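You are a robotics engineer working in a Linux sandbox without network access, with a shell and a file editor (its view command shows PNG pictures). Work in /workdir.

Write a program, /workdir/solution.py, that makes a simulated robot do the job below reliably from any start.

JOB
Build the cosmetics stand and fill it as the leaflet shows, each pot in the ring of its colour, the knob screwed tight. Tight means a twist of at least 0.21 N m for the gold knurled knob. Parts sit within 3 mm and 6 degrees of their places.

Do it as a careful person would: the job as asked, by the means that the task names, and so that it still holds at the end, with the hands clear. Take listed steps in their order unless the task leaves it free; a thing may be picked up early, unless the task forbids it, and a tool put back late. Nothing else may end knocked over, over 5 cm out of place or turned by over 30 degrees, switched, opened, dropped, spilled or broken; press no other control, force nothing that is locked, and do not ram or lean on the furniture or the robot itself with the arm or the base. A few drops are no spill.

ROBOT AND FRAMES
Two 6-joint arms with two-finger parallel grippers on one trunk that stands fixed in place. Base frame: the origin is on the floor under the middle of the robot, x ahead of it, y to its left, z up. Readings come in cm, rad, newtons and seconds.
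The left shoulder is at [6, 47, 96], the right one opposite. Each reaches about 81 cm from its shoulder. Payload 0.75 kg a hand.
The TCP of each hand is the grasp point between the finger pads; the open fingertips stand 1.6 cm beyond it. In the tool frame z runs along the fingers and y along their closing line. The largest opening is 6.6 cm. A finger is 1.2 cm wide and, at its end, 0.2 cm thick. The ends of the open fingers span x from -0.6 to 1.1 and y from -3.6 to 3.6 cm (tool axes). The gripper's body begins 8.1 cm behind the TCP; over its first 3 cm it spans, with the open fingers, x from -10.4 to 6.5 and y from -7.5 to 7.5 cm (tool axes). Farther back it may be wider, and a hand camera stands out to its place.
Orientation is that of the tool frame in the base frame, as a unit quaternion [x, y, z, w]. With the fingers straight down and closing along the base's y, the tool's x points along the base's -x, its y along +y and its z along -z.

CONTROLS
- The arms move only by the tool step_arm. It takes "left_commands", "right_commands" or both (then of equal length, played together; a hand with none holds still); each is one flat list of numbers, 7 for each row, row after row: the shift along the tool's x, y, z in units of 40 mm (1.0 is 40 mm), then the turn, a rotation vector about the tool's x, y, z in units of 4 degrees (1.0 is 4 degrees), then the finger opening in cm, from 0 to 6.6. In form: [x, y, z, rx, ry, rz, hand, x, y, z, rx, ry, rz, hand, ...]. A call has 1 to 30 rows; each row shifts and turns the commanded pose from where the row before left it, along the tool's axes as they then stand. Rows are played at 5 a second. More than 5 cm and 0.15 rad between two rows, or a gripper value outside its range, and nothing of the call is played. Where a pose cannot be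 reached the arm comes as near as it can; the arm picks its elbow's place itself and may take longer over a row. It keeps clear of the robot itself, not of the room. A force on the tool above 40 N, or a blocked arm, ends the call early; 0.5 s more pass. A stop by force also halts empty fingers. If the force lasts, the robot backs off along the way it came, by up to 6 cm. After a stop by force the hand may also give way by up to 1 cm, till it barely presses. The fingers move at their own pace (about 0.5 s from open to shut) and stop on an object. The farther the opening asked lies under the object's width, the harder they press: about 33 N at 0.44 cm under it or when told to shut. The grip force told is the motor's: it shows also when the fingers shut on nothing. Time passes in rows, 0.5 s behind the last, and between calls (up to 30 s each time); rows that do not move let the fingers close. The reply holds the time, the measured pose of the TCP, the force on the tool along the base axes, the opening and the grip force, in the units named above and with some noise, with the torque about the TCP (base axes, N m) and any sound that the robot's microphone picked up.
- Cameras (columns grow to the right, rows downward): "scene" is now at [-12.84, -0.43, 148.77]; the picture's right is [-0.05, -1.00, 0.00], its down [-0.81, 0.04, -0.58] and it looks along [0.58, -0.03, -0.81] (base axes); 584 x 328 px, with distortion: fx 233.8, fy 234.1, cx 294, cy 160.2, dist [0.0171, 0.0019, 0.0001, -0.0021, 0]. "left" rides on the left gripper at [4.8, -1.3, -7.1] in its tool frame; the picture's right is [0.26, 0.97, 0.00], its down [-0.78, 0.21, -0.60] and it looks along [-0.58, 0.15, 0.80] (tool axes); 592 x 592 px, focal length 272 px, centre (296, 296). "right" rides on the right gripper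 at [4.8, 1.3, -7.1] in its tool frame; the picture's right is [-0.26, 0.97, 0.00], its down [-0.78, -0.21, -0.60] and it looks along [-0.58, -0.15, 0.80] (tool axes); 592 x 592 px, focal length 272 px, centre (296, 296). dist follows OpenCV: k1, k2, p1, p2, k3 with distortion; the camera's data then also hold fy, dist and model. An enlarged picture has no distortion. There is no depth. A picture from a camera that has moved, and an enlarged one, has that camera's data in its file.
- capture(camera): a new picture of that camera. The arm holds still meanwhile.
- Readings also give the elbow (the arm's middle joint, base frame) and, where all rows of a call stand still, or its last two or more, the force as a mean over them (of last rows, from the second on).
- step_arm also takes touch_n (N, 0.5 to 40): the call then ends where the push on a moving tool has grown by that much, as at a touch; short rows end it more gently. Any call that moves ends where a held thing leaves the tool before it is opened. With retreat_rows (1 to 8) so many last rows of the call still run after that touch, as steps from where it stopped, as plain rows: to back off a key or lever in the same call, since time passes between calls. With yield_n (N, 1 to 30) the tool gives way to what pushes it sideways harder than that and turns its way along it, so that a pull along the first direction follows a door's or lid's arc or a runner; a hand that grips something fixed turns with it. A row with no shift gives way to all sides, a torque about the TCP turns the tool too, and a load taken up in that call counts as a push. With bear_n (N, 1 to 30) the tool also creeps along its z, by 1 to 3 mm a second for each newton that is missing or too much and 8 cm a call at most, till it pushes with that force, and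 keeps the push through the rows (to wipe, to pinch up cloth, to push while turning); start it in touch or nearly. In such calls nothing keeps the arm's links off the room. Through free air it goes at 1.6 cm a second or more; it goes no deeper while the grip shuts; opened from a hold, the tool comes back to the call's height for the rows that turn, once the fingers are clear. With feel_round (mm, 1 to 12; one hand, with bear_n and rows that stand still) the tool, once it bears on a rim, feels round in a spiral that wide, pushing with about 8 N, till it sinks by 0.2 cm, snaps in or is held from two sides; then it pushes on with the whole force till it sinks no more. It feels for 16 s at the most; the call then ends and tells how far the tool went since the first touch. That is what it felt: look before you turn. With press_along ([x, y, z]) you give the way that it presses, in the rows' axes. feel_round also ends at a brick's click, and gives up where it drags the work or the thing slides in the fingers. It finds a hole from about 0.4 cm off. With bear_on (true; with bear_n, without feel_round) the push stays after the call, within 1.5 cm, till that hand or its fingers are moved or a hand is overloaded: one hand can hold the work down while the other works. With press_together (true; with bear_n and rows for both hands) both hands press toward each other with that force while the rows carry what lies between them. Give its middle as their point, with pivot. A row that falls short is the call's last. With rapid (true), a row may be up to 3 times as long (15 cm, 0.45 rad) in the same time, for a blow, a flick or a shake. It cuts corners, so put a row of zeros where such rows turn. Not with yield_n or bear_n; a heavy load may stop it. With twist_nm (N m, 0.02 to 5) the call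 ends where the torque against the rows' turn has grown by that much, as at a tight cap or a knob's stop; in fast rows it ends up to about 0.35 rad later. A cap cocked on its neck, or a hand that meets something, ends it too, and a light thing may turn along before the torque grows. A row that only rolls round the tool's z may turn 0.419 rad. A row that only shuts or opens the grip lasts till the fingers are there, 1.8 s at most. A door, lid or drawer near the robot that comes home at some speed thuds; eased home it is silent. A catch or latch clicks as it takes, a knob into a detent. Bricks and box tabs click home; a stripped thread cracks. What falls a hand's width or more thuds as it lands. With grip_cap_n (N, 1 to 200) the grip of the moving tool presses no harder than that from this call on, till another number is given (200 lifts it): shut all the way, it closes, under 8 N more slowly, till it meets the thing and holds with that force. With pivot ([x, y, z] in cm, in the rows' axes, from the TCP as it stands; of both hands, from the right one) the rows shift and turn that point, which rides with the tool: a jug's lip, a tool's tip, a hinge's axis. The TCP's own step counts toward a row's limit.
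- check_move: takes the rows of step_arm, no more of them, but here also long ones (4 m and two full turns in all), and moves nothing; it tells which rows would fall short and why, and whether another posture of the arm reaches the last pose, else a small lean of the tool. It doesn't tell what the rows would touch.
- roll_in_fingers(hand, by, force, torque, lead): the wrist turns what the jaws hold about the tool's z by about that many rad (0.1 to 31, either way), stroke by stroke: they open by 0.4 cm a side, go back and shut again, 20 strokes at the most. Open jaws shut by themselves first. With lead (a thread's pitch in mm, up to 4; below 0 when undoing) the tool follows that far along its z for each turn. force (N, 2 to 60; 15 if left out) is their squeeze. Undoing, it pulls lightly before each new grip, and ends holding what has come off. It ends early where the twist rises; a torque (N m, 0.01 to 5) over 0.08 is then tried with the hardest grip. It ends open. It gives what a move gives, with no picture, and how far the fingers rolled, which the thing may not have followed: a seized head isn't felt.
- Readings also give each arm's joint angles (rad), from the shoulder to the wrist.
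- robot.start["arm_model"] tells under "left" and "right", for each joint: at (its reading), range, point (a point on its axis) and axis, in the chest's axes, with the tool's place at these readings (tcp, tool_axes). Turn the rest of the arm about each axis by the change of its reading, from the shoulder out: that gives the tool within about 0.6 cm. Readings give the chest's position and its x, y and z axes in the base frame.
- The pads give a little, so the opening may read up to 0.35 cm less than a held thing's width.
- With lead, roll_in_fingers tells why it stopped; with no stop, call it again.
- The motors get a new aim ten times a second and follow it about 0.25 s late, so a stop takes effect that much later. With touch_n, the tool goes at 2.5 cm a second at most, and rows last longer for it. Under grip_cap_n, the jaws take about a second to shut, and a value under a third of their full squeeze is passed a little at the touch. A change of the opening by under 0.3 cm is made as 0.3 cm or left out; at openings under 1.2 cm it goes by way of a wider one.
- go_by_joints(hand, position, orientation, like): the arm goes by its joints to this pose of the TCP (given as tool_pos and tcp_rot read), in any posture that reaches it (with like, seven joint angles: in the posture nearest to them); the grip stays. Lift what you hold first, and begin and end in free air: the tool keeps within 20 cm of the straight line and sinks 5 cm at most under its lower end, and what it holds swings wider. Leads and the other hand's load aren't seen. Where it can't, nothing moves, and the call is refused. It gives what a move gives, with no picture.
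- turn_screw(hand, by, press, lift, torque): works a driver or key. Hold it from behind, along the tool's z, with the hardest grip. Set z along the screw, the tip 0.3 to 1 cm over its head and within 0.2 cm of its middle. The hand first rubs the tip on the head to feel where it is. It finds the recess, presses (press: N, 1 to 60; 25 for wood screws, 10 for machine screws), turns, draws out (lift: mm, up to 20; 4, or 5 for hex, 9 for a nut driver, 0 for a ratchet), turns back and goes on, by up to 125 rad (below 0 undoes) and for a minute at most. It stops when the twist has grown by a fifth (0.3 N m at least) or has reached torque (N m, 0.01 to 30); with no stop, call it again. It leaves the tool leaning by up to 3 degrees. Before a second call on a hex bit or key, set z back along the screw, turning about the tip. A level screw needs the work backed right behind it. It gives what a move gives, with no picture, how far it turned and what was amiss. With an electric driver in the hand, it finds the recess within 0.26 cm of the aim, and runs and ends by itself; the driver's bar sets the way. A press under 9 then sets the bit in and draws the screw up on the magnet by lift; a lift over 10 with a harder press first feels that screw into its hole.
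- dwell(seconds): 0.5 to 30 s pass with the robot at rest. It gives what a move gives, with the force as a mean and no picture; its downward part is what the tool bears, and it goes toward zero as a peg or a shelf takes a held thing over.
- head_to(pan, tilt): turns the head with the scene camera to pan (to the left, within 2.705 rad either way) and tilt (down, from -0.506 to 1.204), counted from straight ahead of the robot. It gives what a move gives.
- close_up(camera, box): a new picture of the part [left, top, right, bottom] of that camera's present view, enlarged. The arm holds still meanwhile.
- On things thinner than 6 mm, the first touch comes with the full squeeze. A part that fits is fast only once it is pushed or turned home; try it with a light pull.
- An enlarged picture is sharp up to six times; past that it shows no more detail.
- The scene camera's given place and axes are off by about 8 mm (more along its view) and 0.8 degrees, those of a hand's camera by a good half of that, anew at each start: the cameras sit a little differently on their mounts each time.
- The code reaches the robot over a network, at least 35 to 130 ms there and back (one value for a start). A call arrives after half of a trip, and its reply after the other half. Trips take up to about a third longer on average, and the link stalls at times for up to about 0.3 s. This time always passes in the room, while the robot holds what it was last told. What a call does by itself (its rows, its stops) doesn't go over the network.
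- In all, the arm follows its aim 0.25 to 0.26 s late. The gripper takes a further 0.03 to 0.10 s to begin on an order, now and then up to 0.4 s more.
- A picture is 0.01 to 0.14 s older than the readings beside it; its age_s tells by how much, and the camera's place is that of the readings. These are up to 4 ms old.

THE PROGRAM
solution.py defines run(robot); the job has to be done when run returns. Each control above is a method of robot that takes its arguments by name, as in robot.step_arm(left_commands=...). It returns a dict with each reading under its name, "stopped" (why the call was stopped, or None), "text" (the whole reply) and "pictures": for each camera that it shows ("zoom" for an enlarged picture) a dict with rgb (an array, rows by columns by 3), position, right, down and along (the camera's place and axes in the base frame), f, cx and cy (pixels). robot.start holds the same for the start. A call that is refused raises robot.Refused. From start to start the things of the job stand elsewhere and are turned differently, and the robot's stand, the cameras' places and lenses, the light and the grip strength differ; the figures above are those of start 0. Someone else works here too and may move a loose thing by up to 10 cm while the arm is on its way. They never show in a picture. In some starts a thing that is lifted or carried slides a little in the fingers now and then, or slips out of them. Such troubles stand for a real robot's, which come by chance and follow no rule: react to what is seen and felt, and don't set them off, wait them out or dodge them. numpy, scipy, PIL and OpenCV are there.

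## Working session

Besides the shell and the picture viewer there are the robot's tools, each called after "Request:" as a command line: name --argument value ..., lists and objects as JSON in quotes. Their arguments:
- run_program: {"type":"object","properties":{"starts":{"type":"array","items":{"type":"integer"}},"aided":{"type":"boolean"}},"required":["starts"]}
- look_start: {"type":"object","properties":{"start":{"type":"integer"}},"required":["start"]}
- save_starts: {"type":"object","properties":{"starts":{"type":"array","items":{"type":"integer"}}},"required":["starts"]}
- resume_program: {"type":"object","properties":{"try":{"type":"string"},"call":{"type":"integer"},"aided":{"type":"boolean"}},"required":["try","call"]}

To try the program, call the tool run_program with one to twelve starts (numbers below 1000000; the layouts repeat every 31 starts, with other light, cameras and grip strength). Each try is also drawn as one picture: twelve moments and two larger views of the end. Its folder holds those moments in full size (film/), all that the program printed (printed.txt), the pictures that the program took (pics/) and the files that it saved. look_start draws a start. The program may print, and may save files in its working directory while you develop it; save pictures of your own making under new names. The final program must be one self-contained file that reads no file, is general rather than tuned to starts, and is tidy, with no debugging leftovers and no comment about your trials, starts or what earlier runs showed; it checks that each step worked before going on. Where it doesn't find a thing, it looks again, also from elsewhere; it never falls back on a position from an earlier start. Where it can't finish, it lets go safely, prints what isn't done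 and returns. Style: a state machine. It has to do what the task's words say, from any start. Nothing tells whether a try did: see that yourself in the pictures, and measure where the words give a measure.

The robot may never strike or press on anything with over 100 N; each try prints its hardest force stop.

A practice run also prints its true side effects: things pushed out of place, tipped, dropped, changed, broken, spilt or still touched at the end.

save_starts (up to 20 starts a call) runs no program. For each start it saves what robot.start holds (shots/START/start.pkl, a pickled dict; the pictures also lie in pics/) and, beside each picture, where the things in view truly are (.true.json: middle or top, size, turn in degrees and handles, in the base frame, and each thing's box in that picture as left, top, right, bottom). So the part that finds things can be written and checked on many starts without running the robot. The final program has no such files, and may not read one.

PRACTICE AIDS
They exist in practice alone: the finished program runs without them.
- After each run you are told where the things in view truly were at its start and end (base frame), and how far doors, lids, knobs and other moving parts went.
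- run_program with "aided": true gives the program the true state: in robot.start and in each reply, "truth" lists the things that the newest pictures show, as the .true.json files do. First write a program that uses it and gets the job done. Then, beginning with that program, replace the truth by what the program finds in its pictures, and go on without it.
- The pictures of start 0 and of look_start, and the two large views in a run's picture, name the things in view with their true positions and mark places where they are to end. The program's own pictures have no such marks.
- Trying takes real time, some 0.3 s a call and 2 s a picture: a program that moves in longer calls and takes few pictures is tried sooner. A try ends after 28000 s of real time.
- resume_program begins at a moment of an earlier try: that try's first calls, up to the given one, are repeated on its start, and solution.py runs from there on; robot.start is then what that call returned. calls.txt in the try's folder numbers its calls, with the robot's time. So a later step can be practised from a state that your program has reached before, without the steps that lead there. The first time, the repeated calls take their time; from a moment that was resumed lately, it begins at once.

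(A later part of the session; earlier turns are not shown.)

View /workdir/v/a.png

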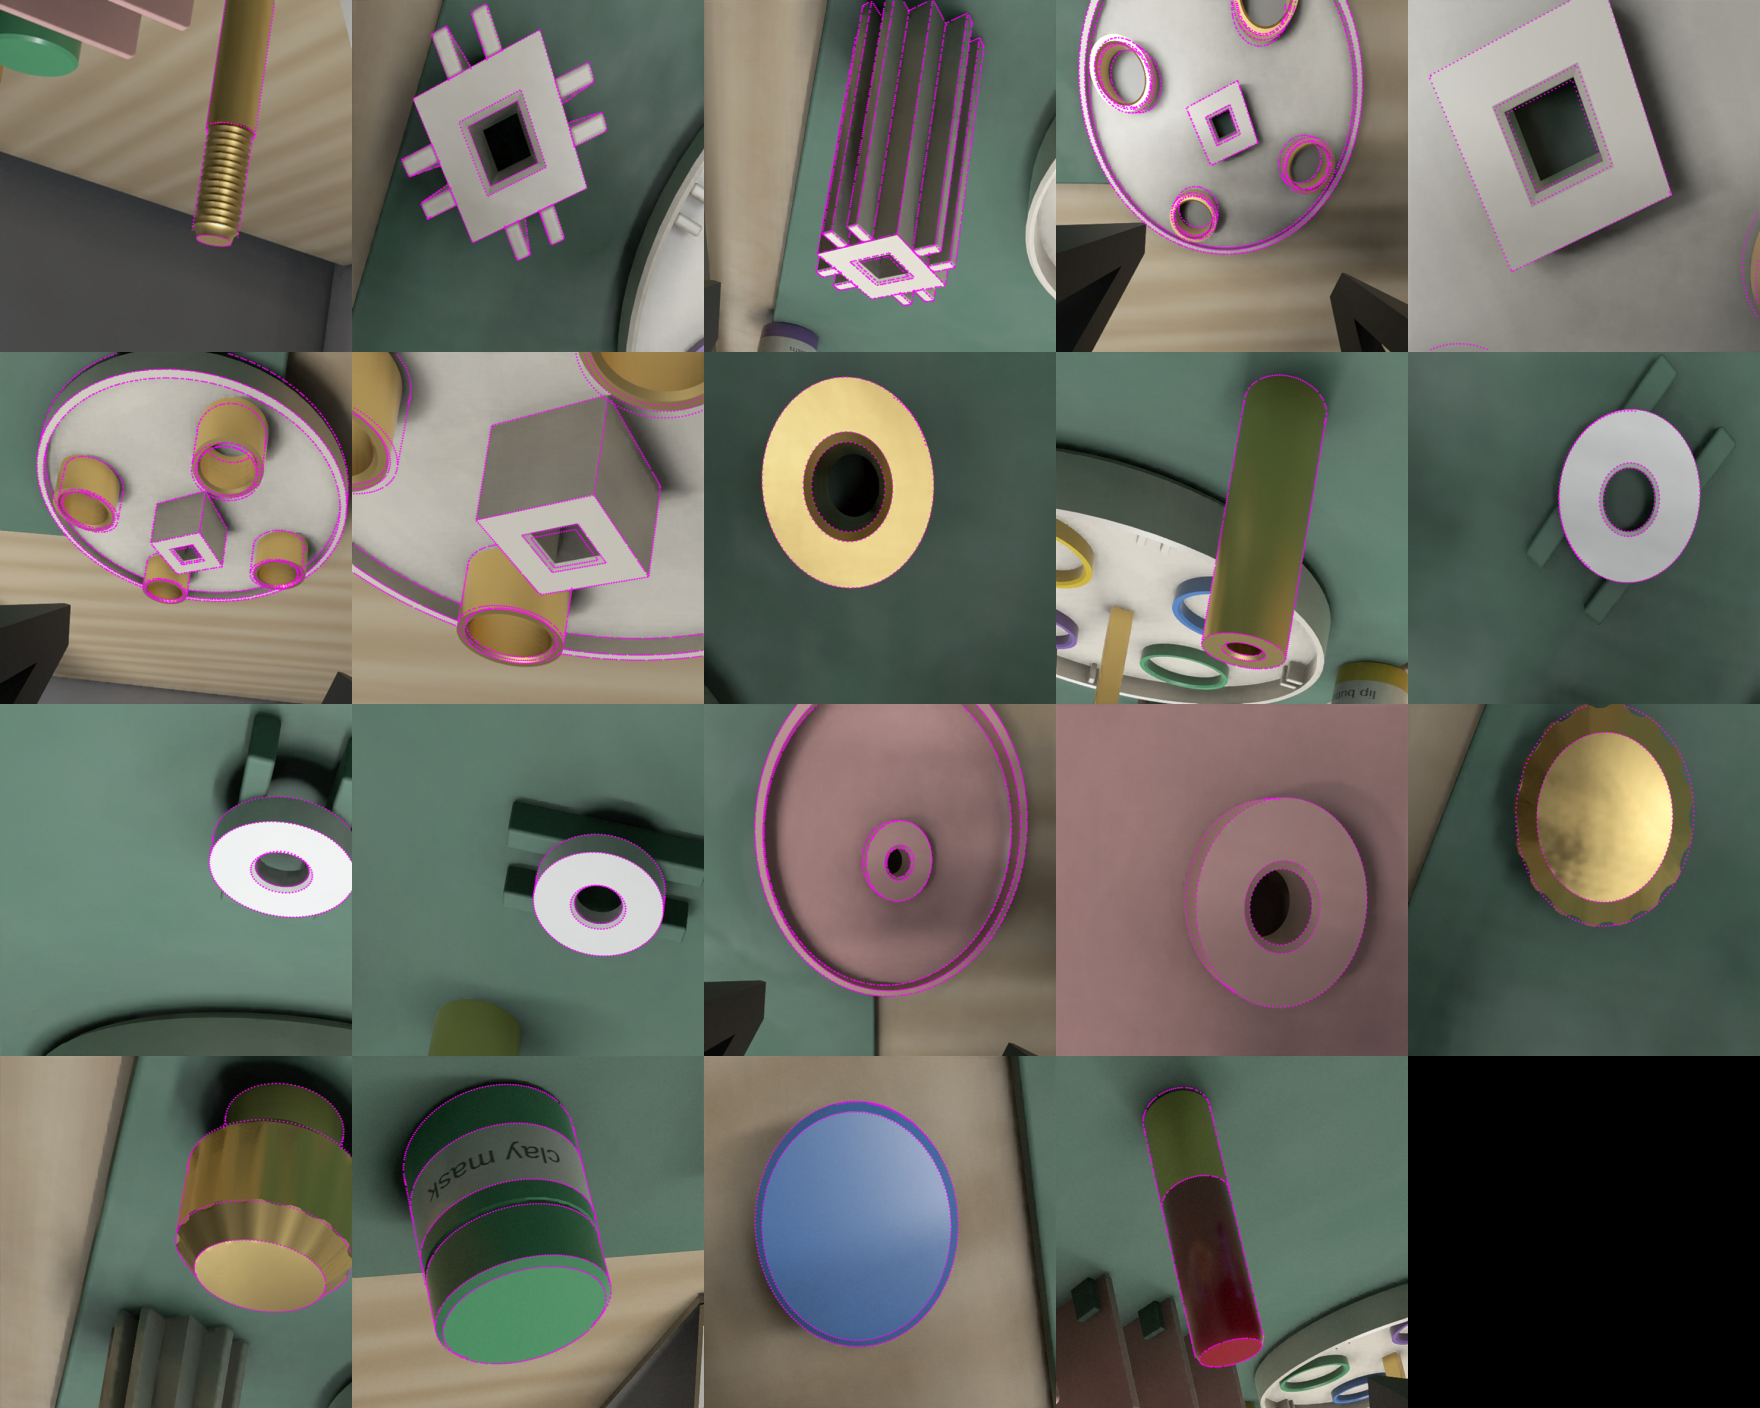

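```bash
cd /workdir; ls -la . src dev runs; cat rp.sh
```

```text
.:
total 52
drwxr-xr-x  9 agent agent 4096 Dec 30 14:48 .
drwxr-xr-x 22 root  root  4096 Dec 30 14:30 ..
drwxr-xr-x  3 agent agent 4096 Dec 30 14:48 dev
-rw-r--r--  1 agent agent  709 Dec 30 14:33 mont.py
drwxr-xr-x  2 agent agent 4096 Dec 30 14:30 pics
-rwxr-xr-x  1 agent agent   87 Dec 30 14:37 rp.sh
drwxr-xr-x  8 agent agent 4096 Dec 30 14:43 runs
drwxr-xr-x 22 agent agent 4096 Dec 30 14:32 shots
-rw-r--r--  1 agent agent 1133 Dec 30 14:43 solution.py
drwxr-xr-x  2 agent agent 4096 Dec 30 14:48 src
drwxr-xr-x  3 agent agent 4096 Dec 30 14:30 start0
drwxr-xr-x  2 agent agent 4096 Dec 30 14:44 v

dev:
total 36
drwxr-xr-x 3 agent agent 4096 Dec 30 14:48 .
drwxr-xr-x 9 agent agent 4096 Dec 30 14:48 ..
drwxr-xr-x 2 agent agent 4096 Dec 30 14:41 __pycache__
-rw-r--r-- 1 agent agent 1180 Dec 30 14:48 core.py
-rw-r--r-- 1 agent agent 5301 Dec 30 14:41 lib0.py
-rw-r--r-- 1 agent agent 7651 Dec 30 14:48 measure.py
-rw-r--r-- 1 agent agent 1153 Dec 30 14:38 rect.py

runs:
total 32
drwxr-xr-x 8 agent agent 4096 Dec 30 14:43 .
drwxr-xr-x 9 agent agent 4096 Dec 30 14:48 ..
drwxr-xr-x 4 agent agent 4096 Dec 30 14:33 002_start0
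drwxr-xr-x 4 agent agent 4096 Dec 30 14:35 003_start0
drwxr-xr-x 4 agent agent 4096 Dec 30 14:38 004_start0
drwxr-xr-x 4 agent agent 4096 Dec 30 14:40 005_start3
drwxr-xr-x 4 agent agent 4096 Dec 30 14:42 006_start3
drwxr-xr-x 4 agent agent 4096 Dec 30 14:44 007_start4

src:
total 32
drwxr-xr-x 2 agent agent  4096 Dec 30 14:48 .
drwxr-xr-x 9 agent agent  4096 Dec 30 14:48 ..
-rw-r--r-- 1 agent agent  2201 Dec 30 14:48 a_geom.py
-rw-r--r-- 1 agent agent  4663 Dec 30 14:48 b_shape.py
-rw-r--r-- 1 agent agent 10708 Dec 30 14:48 d_vision.py
#!/bin/bash
# latest run dir
ls -d /workdir/runs/* | sort -V | tail -${1:-1} | head -1
```

```bash
cd /workdir; cat src/a_geom.py src/b_shape.py src/d_vision.py
```

```text
from dataclasses import dataclass

import cv2
import numpy as np
from scipy.spatial import ConvexHull
from scipy.spatial.transform import Rotation

# ------------------------------------------------------------------ frames
# Lengths are in cm, angles in rad; a pose is a 4 x 4 matrix.

UP = np.array([0.0, 0.0, 1.0])
DEG = np.pi / 180


def pose(rot=None, pos=None):
    m = np.eye(4)
    if rot is not None:
        m[:3, :3] = rot
    if pos is not None:
        m[:3, 3] = pos
    return m


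def shift(x=0.0, y=0.0, z=0.0):
    return pose(pos=(x, y, z))


def inverse(m):
    return pose(m[:3, :3].T, -m[:3, :3].T @ m[:3, 3])


def apply(m, points):
    return np.asarray(points, float) @ m[:3, :3].T + m[:3, 3]


def rot_y(a):
    c, s = np.cos(a), np.sin(a)
    return np.array([[c, 0, s], [0, 1, 0], [-s, 0, c]])


def rot_z(a):
    c, s = np.cos(a), np.sin(a)
    return np.array([[c, -s, 0], [s, c, 0], [0, 0, 1]])


def spin(a):
    return pose(rot_z(a))


def rot_of(vector):
    return cv2.Rodrigues(np.asarray(vector, float))[0]


def vector_of(rot):
    return Rotation.from_matrix(rot).as_rotvec()


def norm(v):
    return float(np.linalg.norm(v))


def unit(v):
    return np.asarray(v, float) / (norm(v) + 1e-12)


def wrap(a, period=2 * np.pi):
    return (a + period / 2) % period - period / 2


def bearing(v):
    return float(np.arctan2(v[1], v[0]))


def yaw_of(m):
    return float(np.arctan2(m[1, 0] - m[0, 1], m[0, 0] + m[1, 1]))


def lean_of(m):
    return float(np.arccos(np.clip(m[2, 2], -1, 1)))


def turn_onto(a, b):
    """The least rotation that takes direction a to direction b."""
    axis = np.cross(a, b)
    return rot_of(unit(axis) * np.arctan2(norm(axis), np.dot(a, b)))


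def nudged(m, step, about):
    """Pose m shifted by step[:3] and turned by step[3:] about a point, all in the outer frame."""
    rot = rot_of(step[3:])
    return pose(rot, about + step[:3] - rot @ about) @ m


def step_between(a, b, about):
    """The step for which nudged(a, step, about) is b."""
    d = b @ inverse(a)
    return np.r_[apply(d, about) - about, vector_of(d[:3, :3])]


def blend(a, b, share):
    return nudged(a, step_between(a, b, a[:3, 3]) * share, a[:3, 3])


# ------------------------------------------------------------------ shapes

class Shape:
    """A rigid part: solids that hide what is behind them, and edges that show in pictures."""

    PITCH = 0.06
    SKIN = 0.02

    def __init__(self):
        self.tubes, self.hulls, self.walls, self.chains = [], [], [], []

    def line(self, a, b):
        a, b = np.array(a, float), np.array(b, float)
        n = int(norm(b - a) / self.PITCH + 1.37)
        t = (np.arange(n)[:, None] + 0.5) / n
        self.chains.append(np.c_[a + (b - a) * t, np.tile(unit(b - a), (n, 1))])

    def loop(self, corners):
        for a, b in zip(corners, np.roll(corners, 1, axis=0)):
            self.line(a, b)

    def square(self, half, z):
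        self.loop([(half, half, z), (-half, half, z), (-half, -half, z), (half, -half, z)])

    def circle(self, r, z, at=(0, 0)):
        n = int(2 * np.pi * r / self.PITCH + 1.37)
        a = np.arange(n) * 2 * np.pi / n
        c, s = np.cos(a), np.sin(a)
        self.chains.append(np.c_[at[0] + r * c, at[1] + r * s, np.full(n, z), -s, c, np.zeros(n)])

    def tube(self, inner, outer, low, high, at=(0, 0), outline=True):
        self.tubes.append((*at, inner, outer, low, high))
        if outline:
            self.walls.append((*at, outer, low, high))

    def hull(self, corners):
        faces = np.unique(ConvexHull(corners).equations.round(4), axis=0)
        self.hulls.append(faces)

    def box(self, a, b, quarter=0, edges="top side"):
        lo, hi = np.minimum(a, b), np.maximum(a, b)
        ring = np.array([(lo[0], lo[1], 0), (hi[0], lo[1], 0), (hi[0], hi[1], 0), (lo[0], hi[1], 0)])
        ring = ring @ rot_z(quarter * np.pi / 2).T
        bottom, top = ring + lo[2] * UP, ring + hi[2] * UP
        self.hull(np.r_[bottom, top])
        if "top" in edges:
            self.loop(top)
        if "bottom" in edges:
            self.loop(bottom)
        if "side" in edges:
            for p, q in zip(bottom, top):
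                self.line(p, q)

    def done(self):
        self.fixed = np.concatenate(self.chains) if self.chains else np.zeros((0, 6))
        self.tubes = np.array(self.tubes, float).reshape(-1, 6)
        most = max([len(h) for h in self.hulls], default=1)
        self.hulls = np.array([h[np.arange(most) % len(h)] for h in self.hulls]).reshape(-1, most, 4)
        return self

    def edges(self, eye):
        """Points and tangents of all edges, with the outlines of round walls as seen from eye."""
        out = [self.fixed]
        for x, y, r, low, high in self.walls:
            n = int((high - low) / self.PITCH + 1.37)
            z = low + (high - low) * (np.arange(n) + 0.5) / n
            to_eye = eye[:2] - (x, y)
            half = np.arccos(min(r / (norm(to_eye) + 1e-9), 1.0))
            for a in bearing(to_eye) + np.array([half, -half]):
                rows = np.tile([x + r * np.cos(a), y + r * np.sin(a), 0, 0, 0, 1.0], (n, 1))
                rows[:, 2] = z
                out.append(rows)
        return np.concatenate(out)

    def hides(self, points, eye, skin=SKIN):
        """Which points this shape hides from eye; a skin below 0 makes its solids larger."""
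        ray = eye - points
        ray[np.abs(ray) < 1e-9] = 1e-9
        hidden = np.zeros(len(points), bool)
        if len(self.tubes):
            x, y, inner, outer, low, high = self.tubes.T
            ta = (low + skin - points[:, 2:]) / ray[:, 2:]
            tb = (high - skin - points[:, 2:]) / ray[:, 2:]
            px, py = points[:, :1] - x, points[:, 1:2] - y
            a = ray[:, :1] ** 2 + ray[:, 1:2] ** 2
            mid = -(px * ray[:, :1] + py * ray[:, 1:2]) / a
            miss = px ** 2 + py ** 2 - mid ** 2 * a
            wide = np.sqrt(np.maximum((outer - skin) ** 2 - miss, 0) / a)
            bore = np.sqrt(np.maximum(np.where(inner > 0, inner + skin, 0) ** 2 - miss, 0) / a)
            enter = np.maximum(np.maximum(np.minimum(ta, tb), mid - wide), 0)
            leave = np.minimum(np.minimum(np.maximum(ta, tb), mid + wide), 1)
            hidden |= ((enter < leave) & ((enter < mid - bore) | (leave > mid + bore))).any(1)
        if len(self.hulls):
            normals = self.hulls[..., :3].reshape(-1, 3).T
            size = (len(points),) + self.hulls.shape[:2]
            depth = (points @ normals).reshape(size) + self.hulls[..., 3] + skin
            rate = (ray @ normals).reshape(size)
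            t = -depth / np.where(np.abs(rate) < 1e-12, 1e-12, rate)
            enter = np.where(rate < 0, t, 0).max(2).clip(0)
            leave = np.where(rate >= 0, t, 1).min(2).clip(max=1)
            hidden |= (enter < leave).any(1)
        return hidden


# ------------------------------------------------------------------ pictures

class View:
    """One picture without distortion, and the pose of its camera (z along the view)."""

    BINS = 8

    def __init__(self, picture):
        self.f, self.centre = picture["f"], np.array([picture["cx"], picture["cy"]]) - 0.5
        self.rgb = np.ascontiguousarray(picture["rgb"], np.uint8)
        axes = np.array([picture["right"], picture["down"], picture["along"]]).T
        self.pose = pose(Rotation.from_matrix(axes).as_matrix(), picture["position"])
        self.size = np.array(self.rgb.shape[1::-1])
        tone = (np.arange(256, dtype=np.float32) / 255 + 0.01) ** 0.65 * 255
        self.tone = cv2.GaussianBlur(tone[self.rgb], (0, 0), 0.9)
        gx = cv2.Sobel(self.tone, cv2.CV_32F, 1, 0) / 8
        gy = cv2.Sobel(self.tone, cv2.CV_32F, 0, 1) / 8
        xx, yy, xy = (gx * gx).sum(2), (gy * gy).sum(2), (gx * gy).sum(2)
        self.slope = np.sqrt((xx + yy + np.hypot(xx - yy, 2 * xy)) / 2)
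        self.facing = np.arctan2(2 * xy, xx - yy) / 2
        self.grain = float(np.clip(np.percentile(self.slope[::3, ::3], 35), 0.5, 3.0))
        self._gaps = None

    @property
    def eye(self):
        return self.pose[:3, 3]

    def project(self, points):
        """Pixels and depths of points."""
        local = (np.asarray(points, float) - self.eye) @ self.pose[:3, :3]
        depth = np.maximum(local[..., 2:], 1e-3)
        return self.centre + self.f * local[..., :2] / depth, depth[..., 0]

    def shows(self, pixels, border=2):
        return ((pixels >= border) & (pixels <= self.size - 1 - border)).all(-1)

    def ground(self, pixels, height):
        """Where the rays through these pixels meet a level plane."""
        flat = (np.asarray(pixels, float) - self.centre) / self.f
        rays = np.concatenate([flat, np.ones_like(flat[..., :1])], -1) @ self.pose[:3, :3].T
        return self.eye + rays * (height - self.eye[2]) / rays[..., 2:]

    def gaps(self):
        """For each edge direction, every pixel's distance from the next edge of that direction."""
        if self._gaps is None:
            rows, cols = np.indices(self.slope.shape, np.float32)
            dx, dy = np.cos(self.facing), np.sin(self.facing)
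            ridge = self.slope > 2.2 * self.grain + 0.6
            for s in (1, -1):
                ridge &= self.slope >= cv2.remap(self.slope, cols + s * dx, rows + s * dy, cv2.INTER_LINEAR)
            _, labels, stats, _ = cv2.connectedComponentsWithStats(ridge.astype(np.uint8))
            ridge &= stats[labels, cv2.CC_STAT_AREA] >= 6
            maps = []
            for b in range(self.BINS):
                alike = np.abs(wrap(self.facing - b * np.pi / self.BINS, np.pi)) < 0.33
                maps.append(cv2.distanceTransform((~(ridge & alike)).astype(np.uint8), cv2.DIST_L2, 3))
            self._gaps = np.minimum(maps, 200)
        return self._gaps

    def crossings(self, pixels, normals, reach):
        """Edges met along each normal: their offsets in pixels and their weights (0 where there is none)."""
        steps = np.arange(-reach - 2, reach + 3)
        tangents = normals[:, ::-1] * (1, -1)
        profile = 0
        for along in (-1.5, 0, 1.5):
            at = ((pixels + along * tangents)[:, None] + steps[:, None] * normals[:, None]).astype(np.float32)
            profile = profile + cv2.remap(self.tone, at[..., 0], at[..., 1], cv2.INTER_LINEAR,
                                          borderMode=cv2.BORDER_REPLICATE) / 3
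        slope = np.linalg.norm(profile[:, 2:] - profile[:, :-2], axis=2) / 2
        before, here, after = slope[:, :-2], slope[:, 1:-1], slope[:, 2:]
        peak = (here >= before) & (here > after) & (here > 1.5 * self.grain + 0.4)
        offsets = steps[2:-2] + np.clip((after - before) / (2 * (2 * here - before - after) + 1e-6), -0.5, 0.5)
        return offsets, np.where(peak, here ** 2 / (here ** 2 + (3 * self.grain + 1) ** 2), 0)


def visible_edges(view, bodies, others, spacing):
    """Points and tangents of the edges of bodies that the view can show, some spacing pixels apart."""
    found = []
    for shape, place in bodies:
        rows = shape.edges(apply(inverse(place), view.eye))
        points, tangents = apply(place, rows[:, :3]), rows[:, 3:] @ place[:3, :3].T
        pixels, depth = view.project(points)
        length = np.linalg.norm(view.project(points + tangents * Shape.PITCH)[0] - pixels, axis=1)
        keep = view.shows(pixels) & (depth > 1) & ((np.arange(len(rows)) * 0.618034) % 1 < length / spacing)
        found.append(np.c_[points, tangents][keep])
    found = np.concatenate(found)
    for group, skin in ((bodies, Shape.SKIN), (others, -0.05)):
        for shape, place in group:
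            back = inverse(place)
            found = found[~shape.hides(apply(back, found[:, :3]), apply(back, view.eye), skin)]
    return found[:, :3], found[:, 3:]


def image_motion(view, points, tangents, about):
    """Pixels, edge normals, and how the pixels move with a step of the body (see nudged)."""
    pixels, depth = view.project(points)
    flat = (pixels - view.centre) / view.f
    axes = view.pose[:3, :3].T
    by_shift = (axes[:2] - flat[..., None] * axes[2]) * (view.f / depth)[:, None, None]
    along = (by_shift * tangents[:, None]).sum(2)
    normals = along[:, ::-1] * (1, -1) / (np.linalg.norm(along, axis=1, keepdims=True) + 1e-9)
    return pixels, normals, np.concatenate([by_shift, np.cross((points - about)[:, None], by_shift)], 2)


def spread(place=0.0, height=None, lean=0.0, yaw=None):
    """A square root of the covariance of a step: cm sideways and upward, degrees of lean and yaw."""
    height, yaw = place if height is None else height, lean if yaw is None else yaw
    return np.diag([place, place, height, lean * DEG, lean * DEG, yaw * DEG])


@dataclass
class Fit:
    pose: np.ndarray
    match: float          # share of the visible edges that the pictures show
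    count: int            # number of edge points that could be seen
    doubt: np.ndarray     # standard error of the step at the body's middle


class Fitter:
    """Finds the pose of rigidly joined shapes from their edges in some views."""

    def __init__(self, views, bodies, others=(), middle=(0, 0, 0)):
        self.views, self.bodies, self.others, self.middle = views, bodies, list(others), middle
        self.rng = np.random.default_rng(0)

    def edges(self, view, place, spacing):
        return visible_edges(view, [(s, place @ m) for s, m in self.bodies], self.others, spacing)

    def search(self, guess, root, keep):
        """The best few poses near a guess, by annealed sampling."""
        about = apply(guess, self.middle)
        tables = []
        for view in self.views:
            points, tangents = self.edges(view, guess, 5)
            pick = self.rng.permutation(len(points))[:260 // len(self.views)]
            if len(pick) > 5:
                pixels, normals, motion = image_motion(view, points[pick], tangents[pick], about)
                bins = np.round(np.arctan2(normals[:, 1], normals[:, 0]) / np.pi * View.BINS).astype(int)
                tables.append((view, pixels, (motion @ root).astype(np.float32), bins % View.BINS))
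        if not tables:
            return [guess]
        size = root.shape[1]
        cloud = self.rng.normal(size=(2500, size)).astype(np.float32)
        stiff = sum(np.einsum("nij,nik->jk", m, m) / len(m) for _, _, m, _ in tables) / len(tables)
        blur = np.sqrt(np.trace(stiff)) / 4
        for _ in range(9):
            blur = max(blur, 1.2)
            score = -0.004 * (cloud ** 2).sum(1)
            for view, pixels, motion, bins in tables:
                at = np.rint(pixels[..., None] + motion @ cloud.T).astype(int)
                gap = view.gaps()[bins[:, None], at[:, 1].clip(0, view.size[1] - 1),
                                  at[:, 0].clip(0, view.size[0] - 1)]
                score += (1 / (1 + (gap / blur) ** 2)).mean(0) / len(tables)
            cloud = cloud[np.argsort(-score)[:70]]
            if blur <= 1.2:
                break
            scatter = np.linalg.cholesky(np.linalg.inv(stiff / (1.3 * blur) ** 2 + 4 * np.eye(size)))
            noise = self.rng.normal(size=(1050, size)) @ scatter.T
            cloud = np.r_[cloud, np.tile(cloud, (15, 1)) + noise].astype(np.float32)
            blur *= 0.62
        best = []
        for c in cloud:
            if len(best) < keep and all((c - b) @ stiff @ (c - b) > 9 for b in best):
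                best.append(c)
        return [nudged(guess, root @ b, about) for b in best]

    def refine(self, place, guess, root, widths=(5.0, 3.0, 1.8, 1.0)):
        """Robust least squares on the edge offsets, with the guess and its spread as a prior."""
        about = apply(guess, self.middle)
        z = np.linalg.lstsq(root, step_between(guess, place, about), rcond=None)[0]
        match, count, system = 0.0, 0, np.eye(len(z))
        for width in widths:
            place = nudged(guess, root @ z, about)
            reach, rows, offsets, weights = int(2 * width + 2), [], [], []
            for view in self.views:
                points, tangents = self.edges(view, place, 5)
                if len(points):
                    pixels, normals, motion = image_motion(view, points, tangents, apply(place, self.middle))
                    o, w = view.crossings(pixels, normals, reach)
                    rows.append((motion * normals[..., None]).sum(1) @ root)
                    offsets.append(o)
                    weights.append(w)
            if not rows:
                break
            rows, offsets, weights = np.concatenate(rows), np.concatenate(offsets), np.concatenate(weights)
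            index, change = np.arange(len(rows)), np.zeros(len(z))
            for _ in range(5):
                miss = offsets - (rows @ change)[:, None]
                pull = weights / (1 + (miss / width) ** 2) ** 2
                best = pull.argmax(1)
                w = pull[index, best] / (2.5 * width) ** 2
                system = rows.T @ (rows * w[:, None]) + np.eye(len(z))
                change = np.linalg.solve(system, rows.T @ (w * offsets[index, best]) - z)
            z = z + change
            miss = offsets - (rows @ change)[:, None]
            match, count = float((np.sqrt(weights) * np.exp(-(miss / 1.5) ** 4)).max(1).mean()), len(rows)
        doubt = np.sqrt(np.diag(root @ np.linalg.solve(system, root.T)))
        return Fit(nudged(guess, root @ z, about), match, count, doubt)

    def find(self, guess, root, keep=3):
        fits = [self.refine(p, guess, root) for p in self.search(guess, root, keep)]
        return max(fits, key=lambda fit: fit.match)
```

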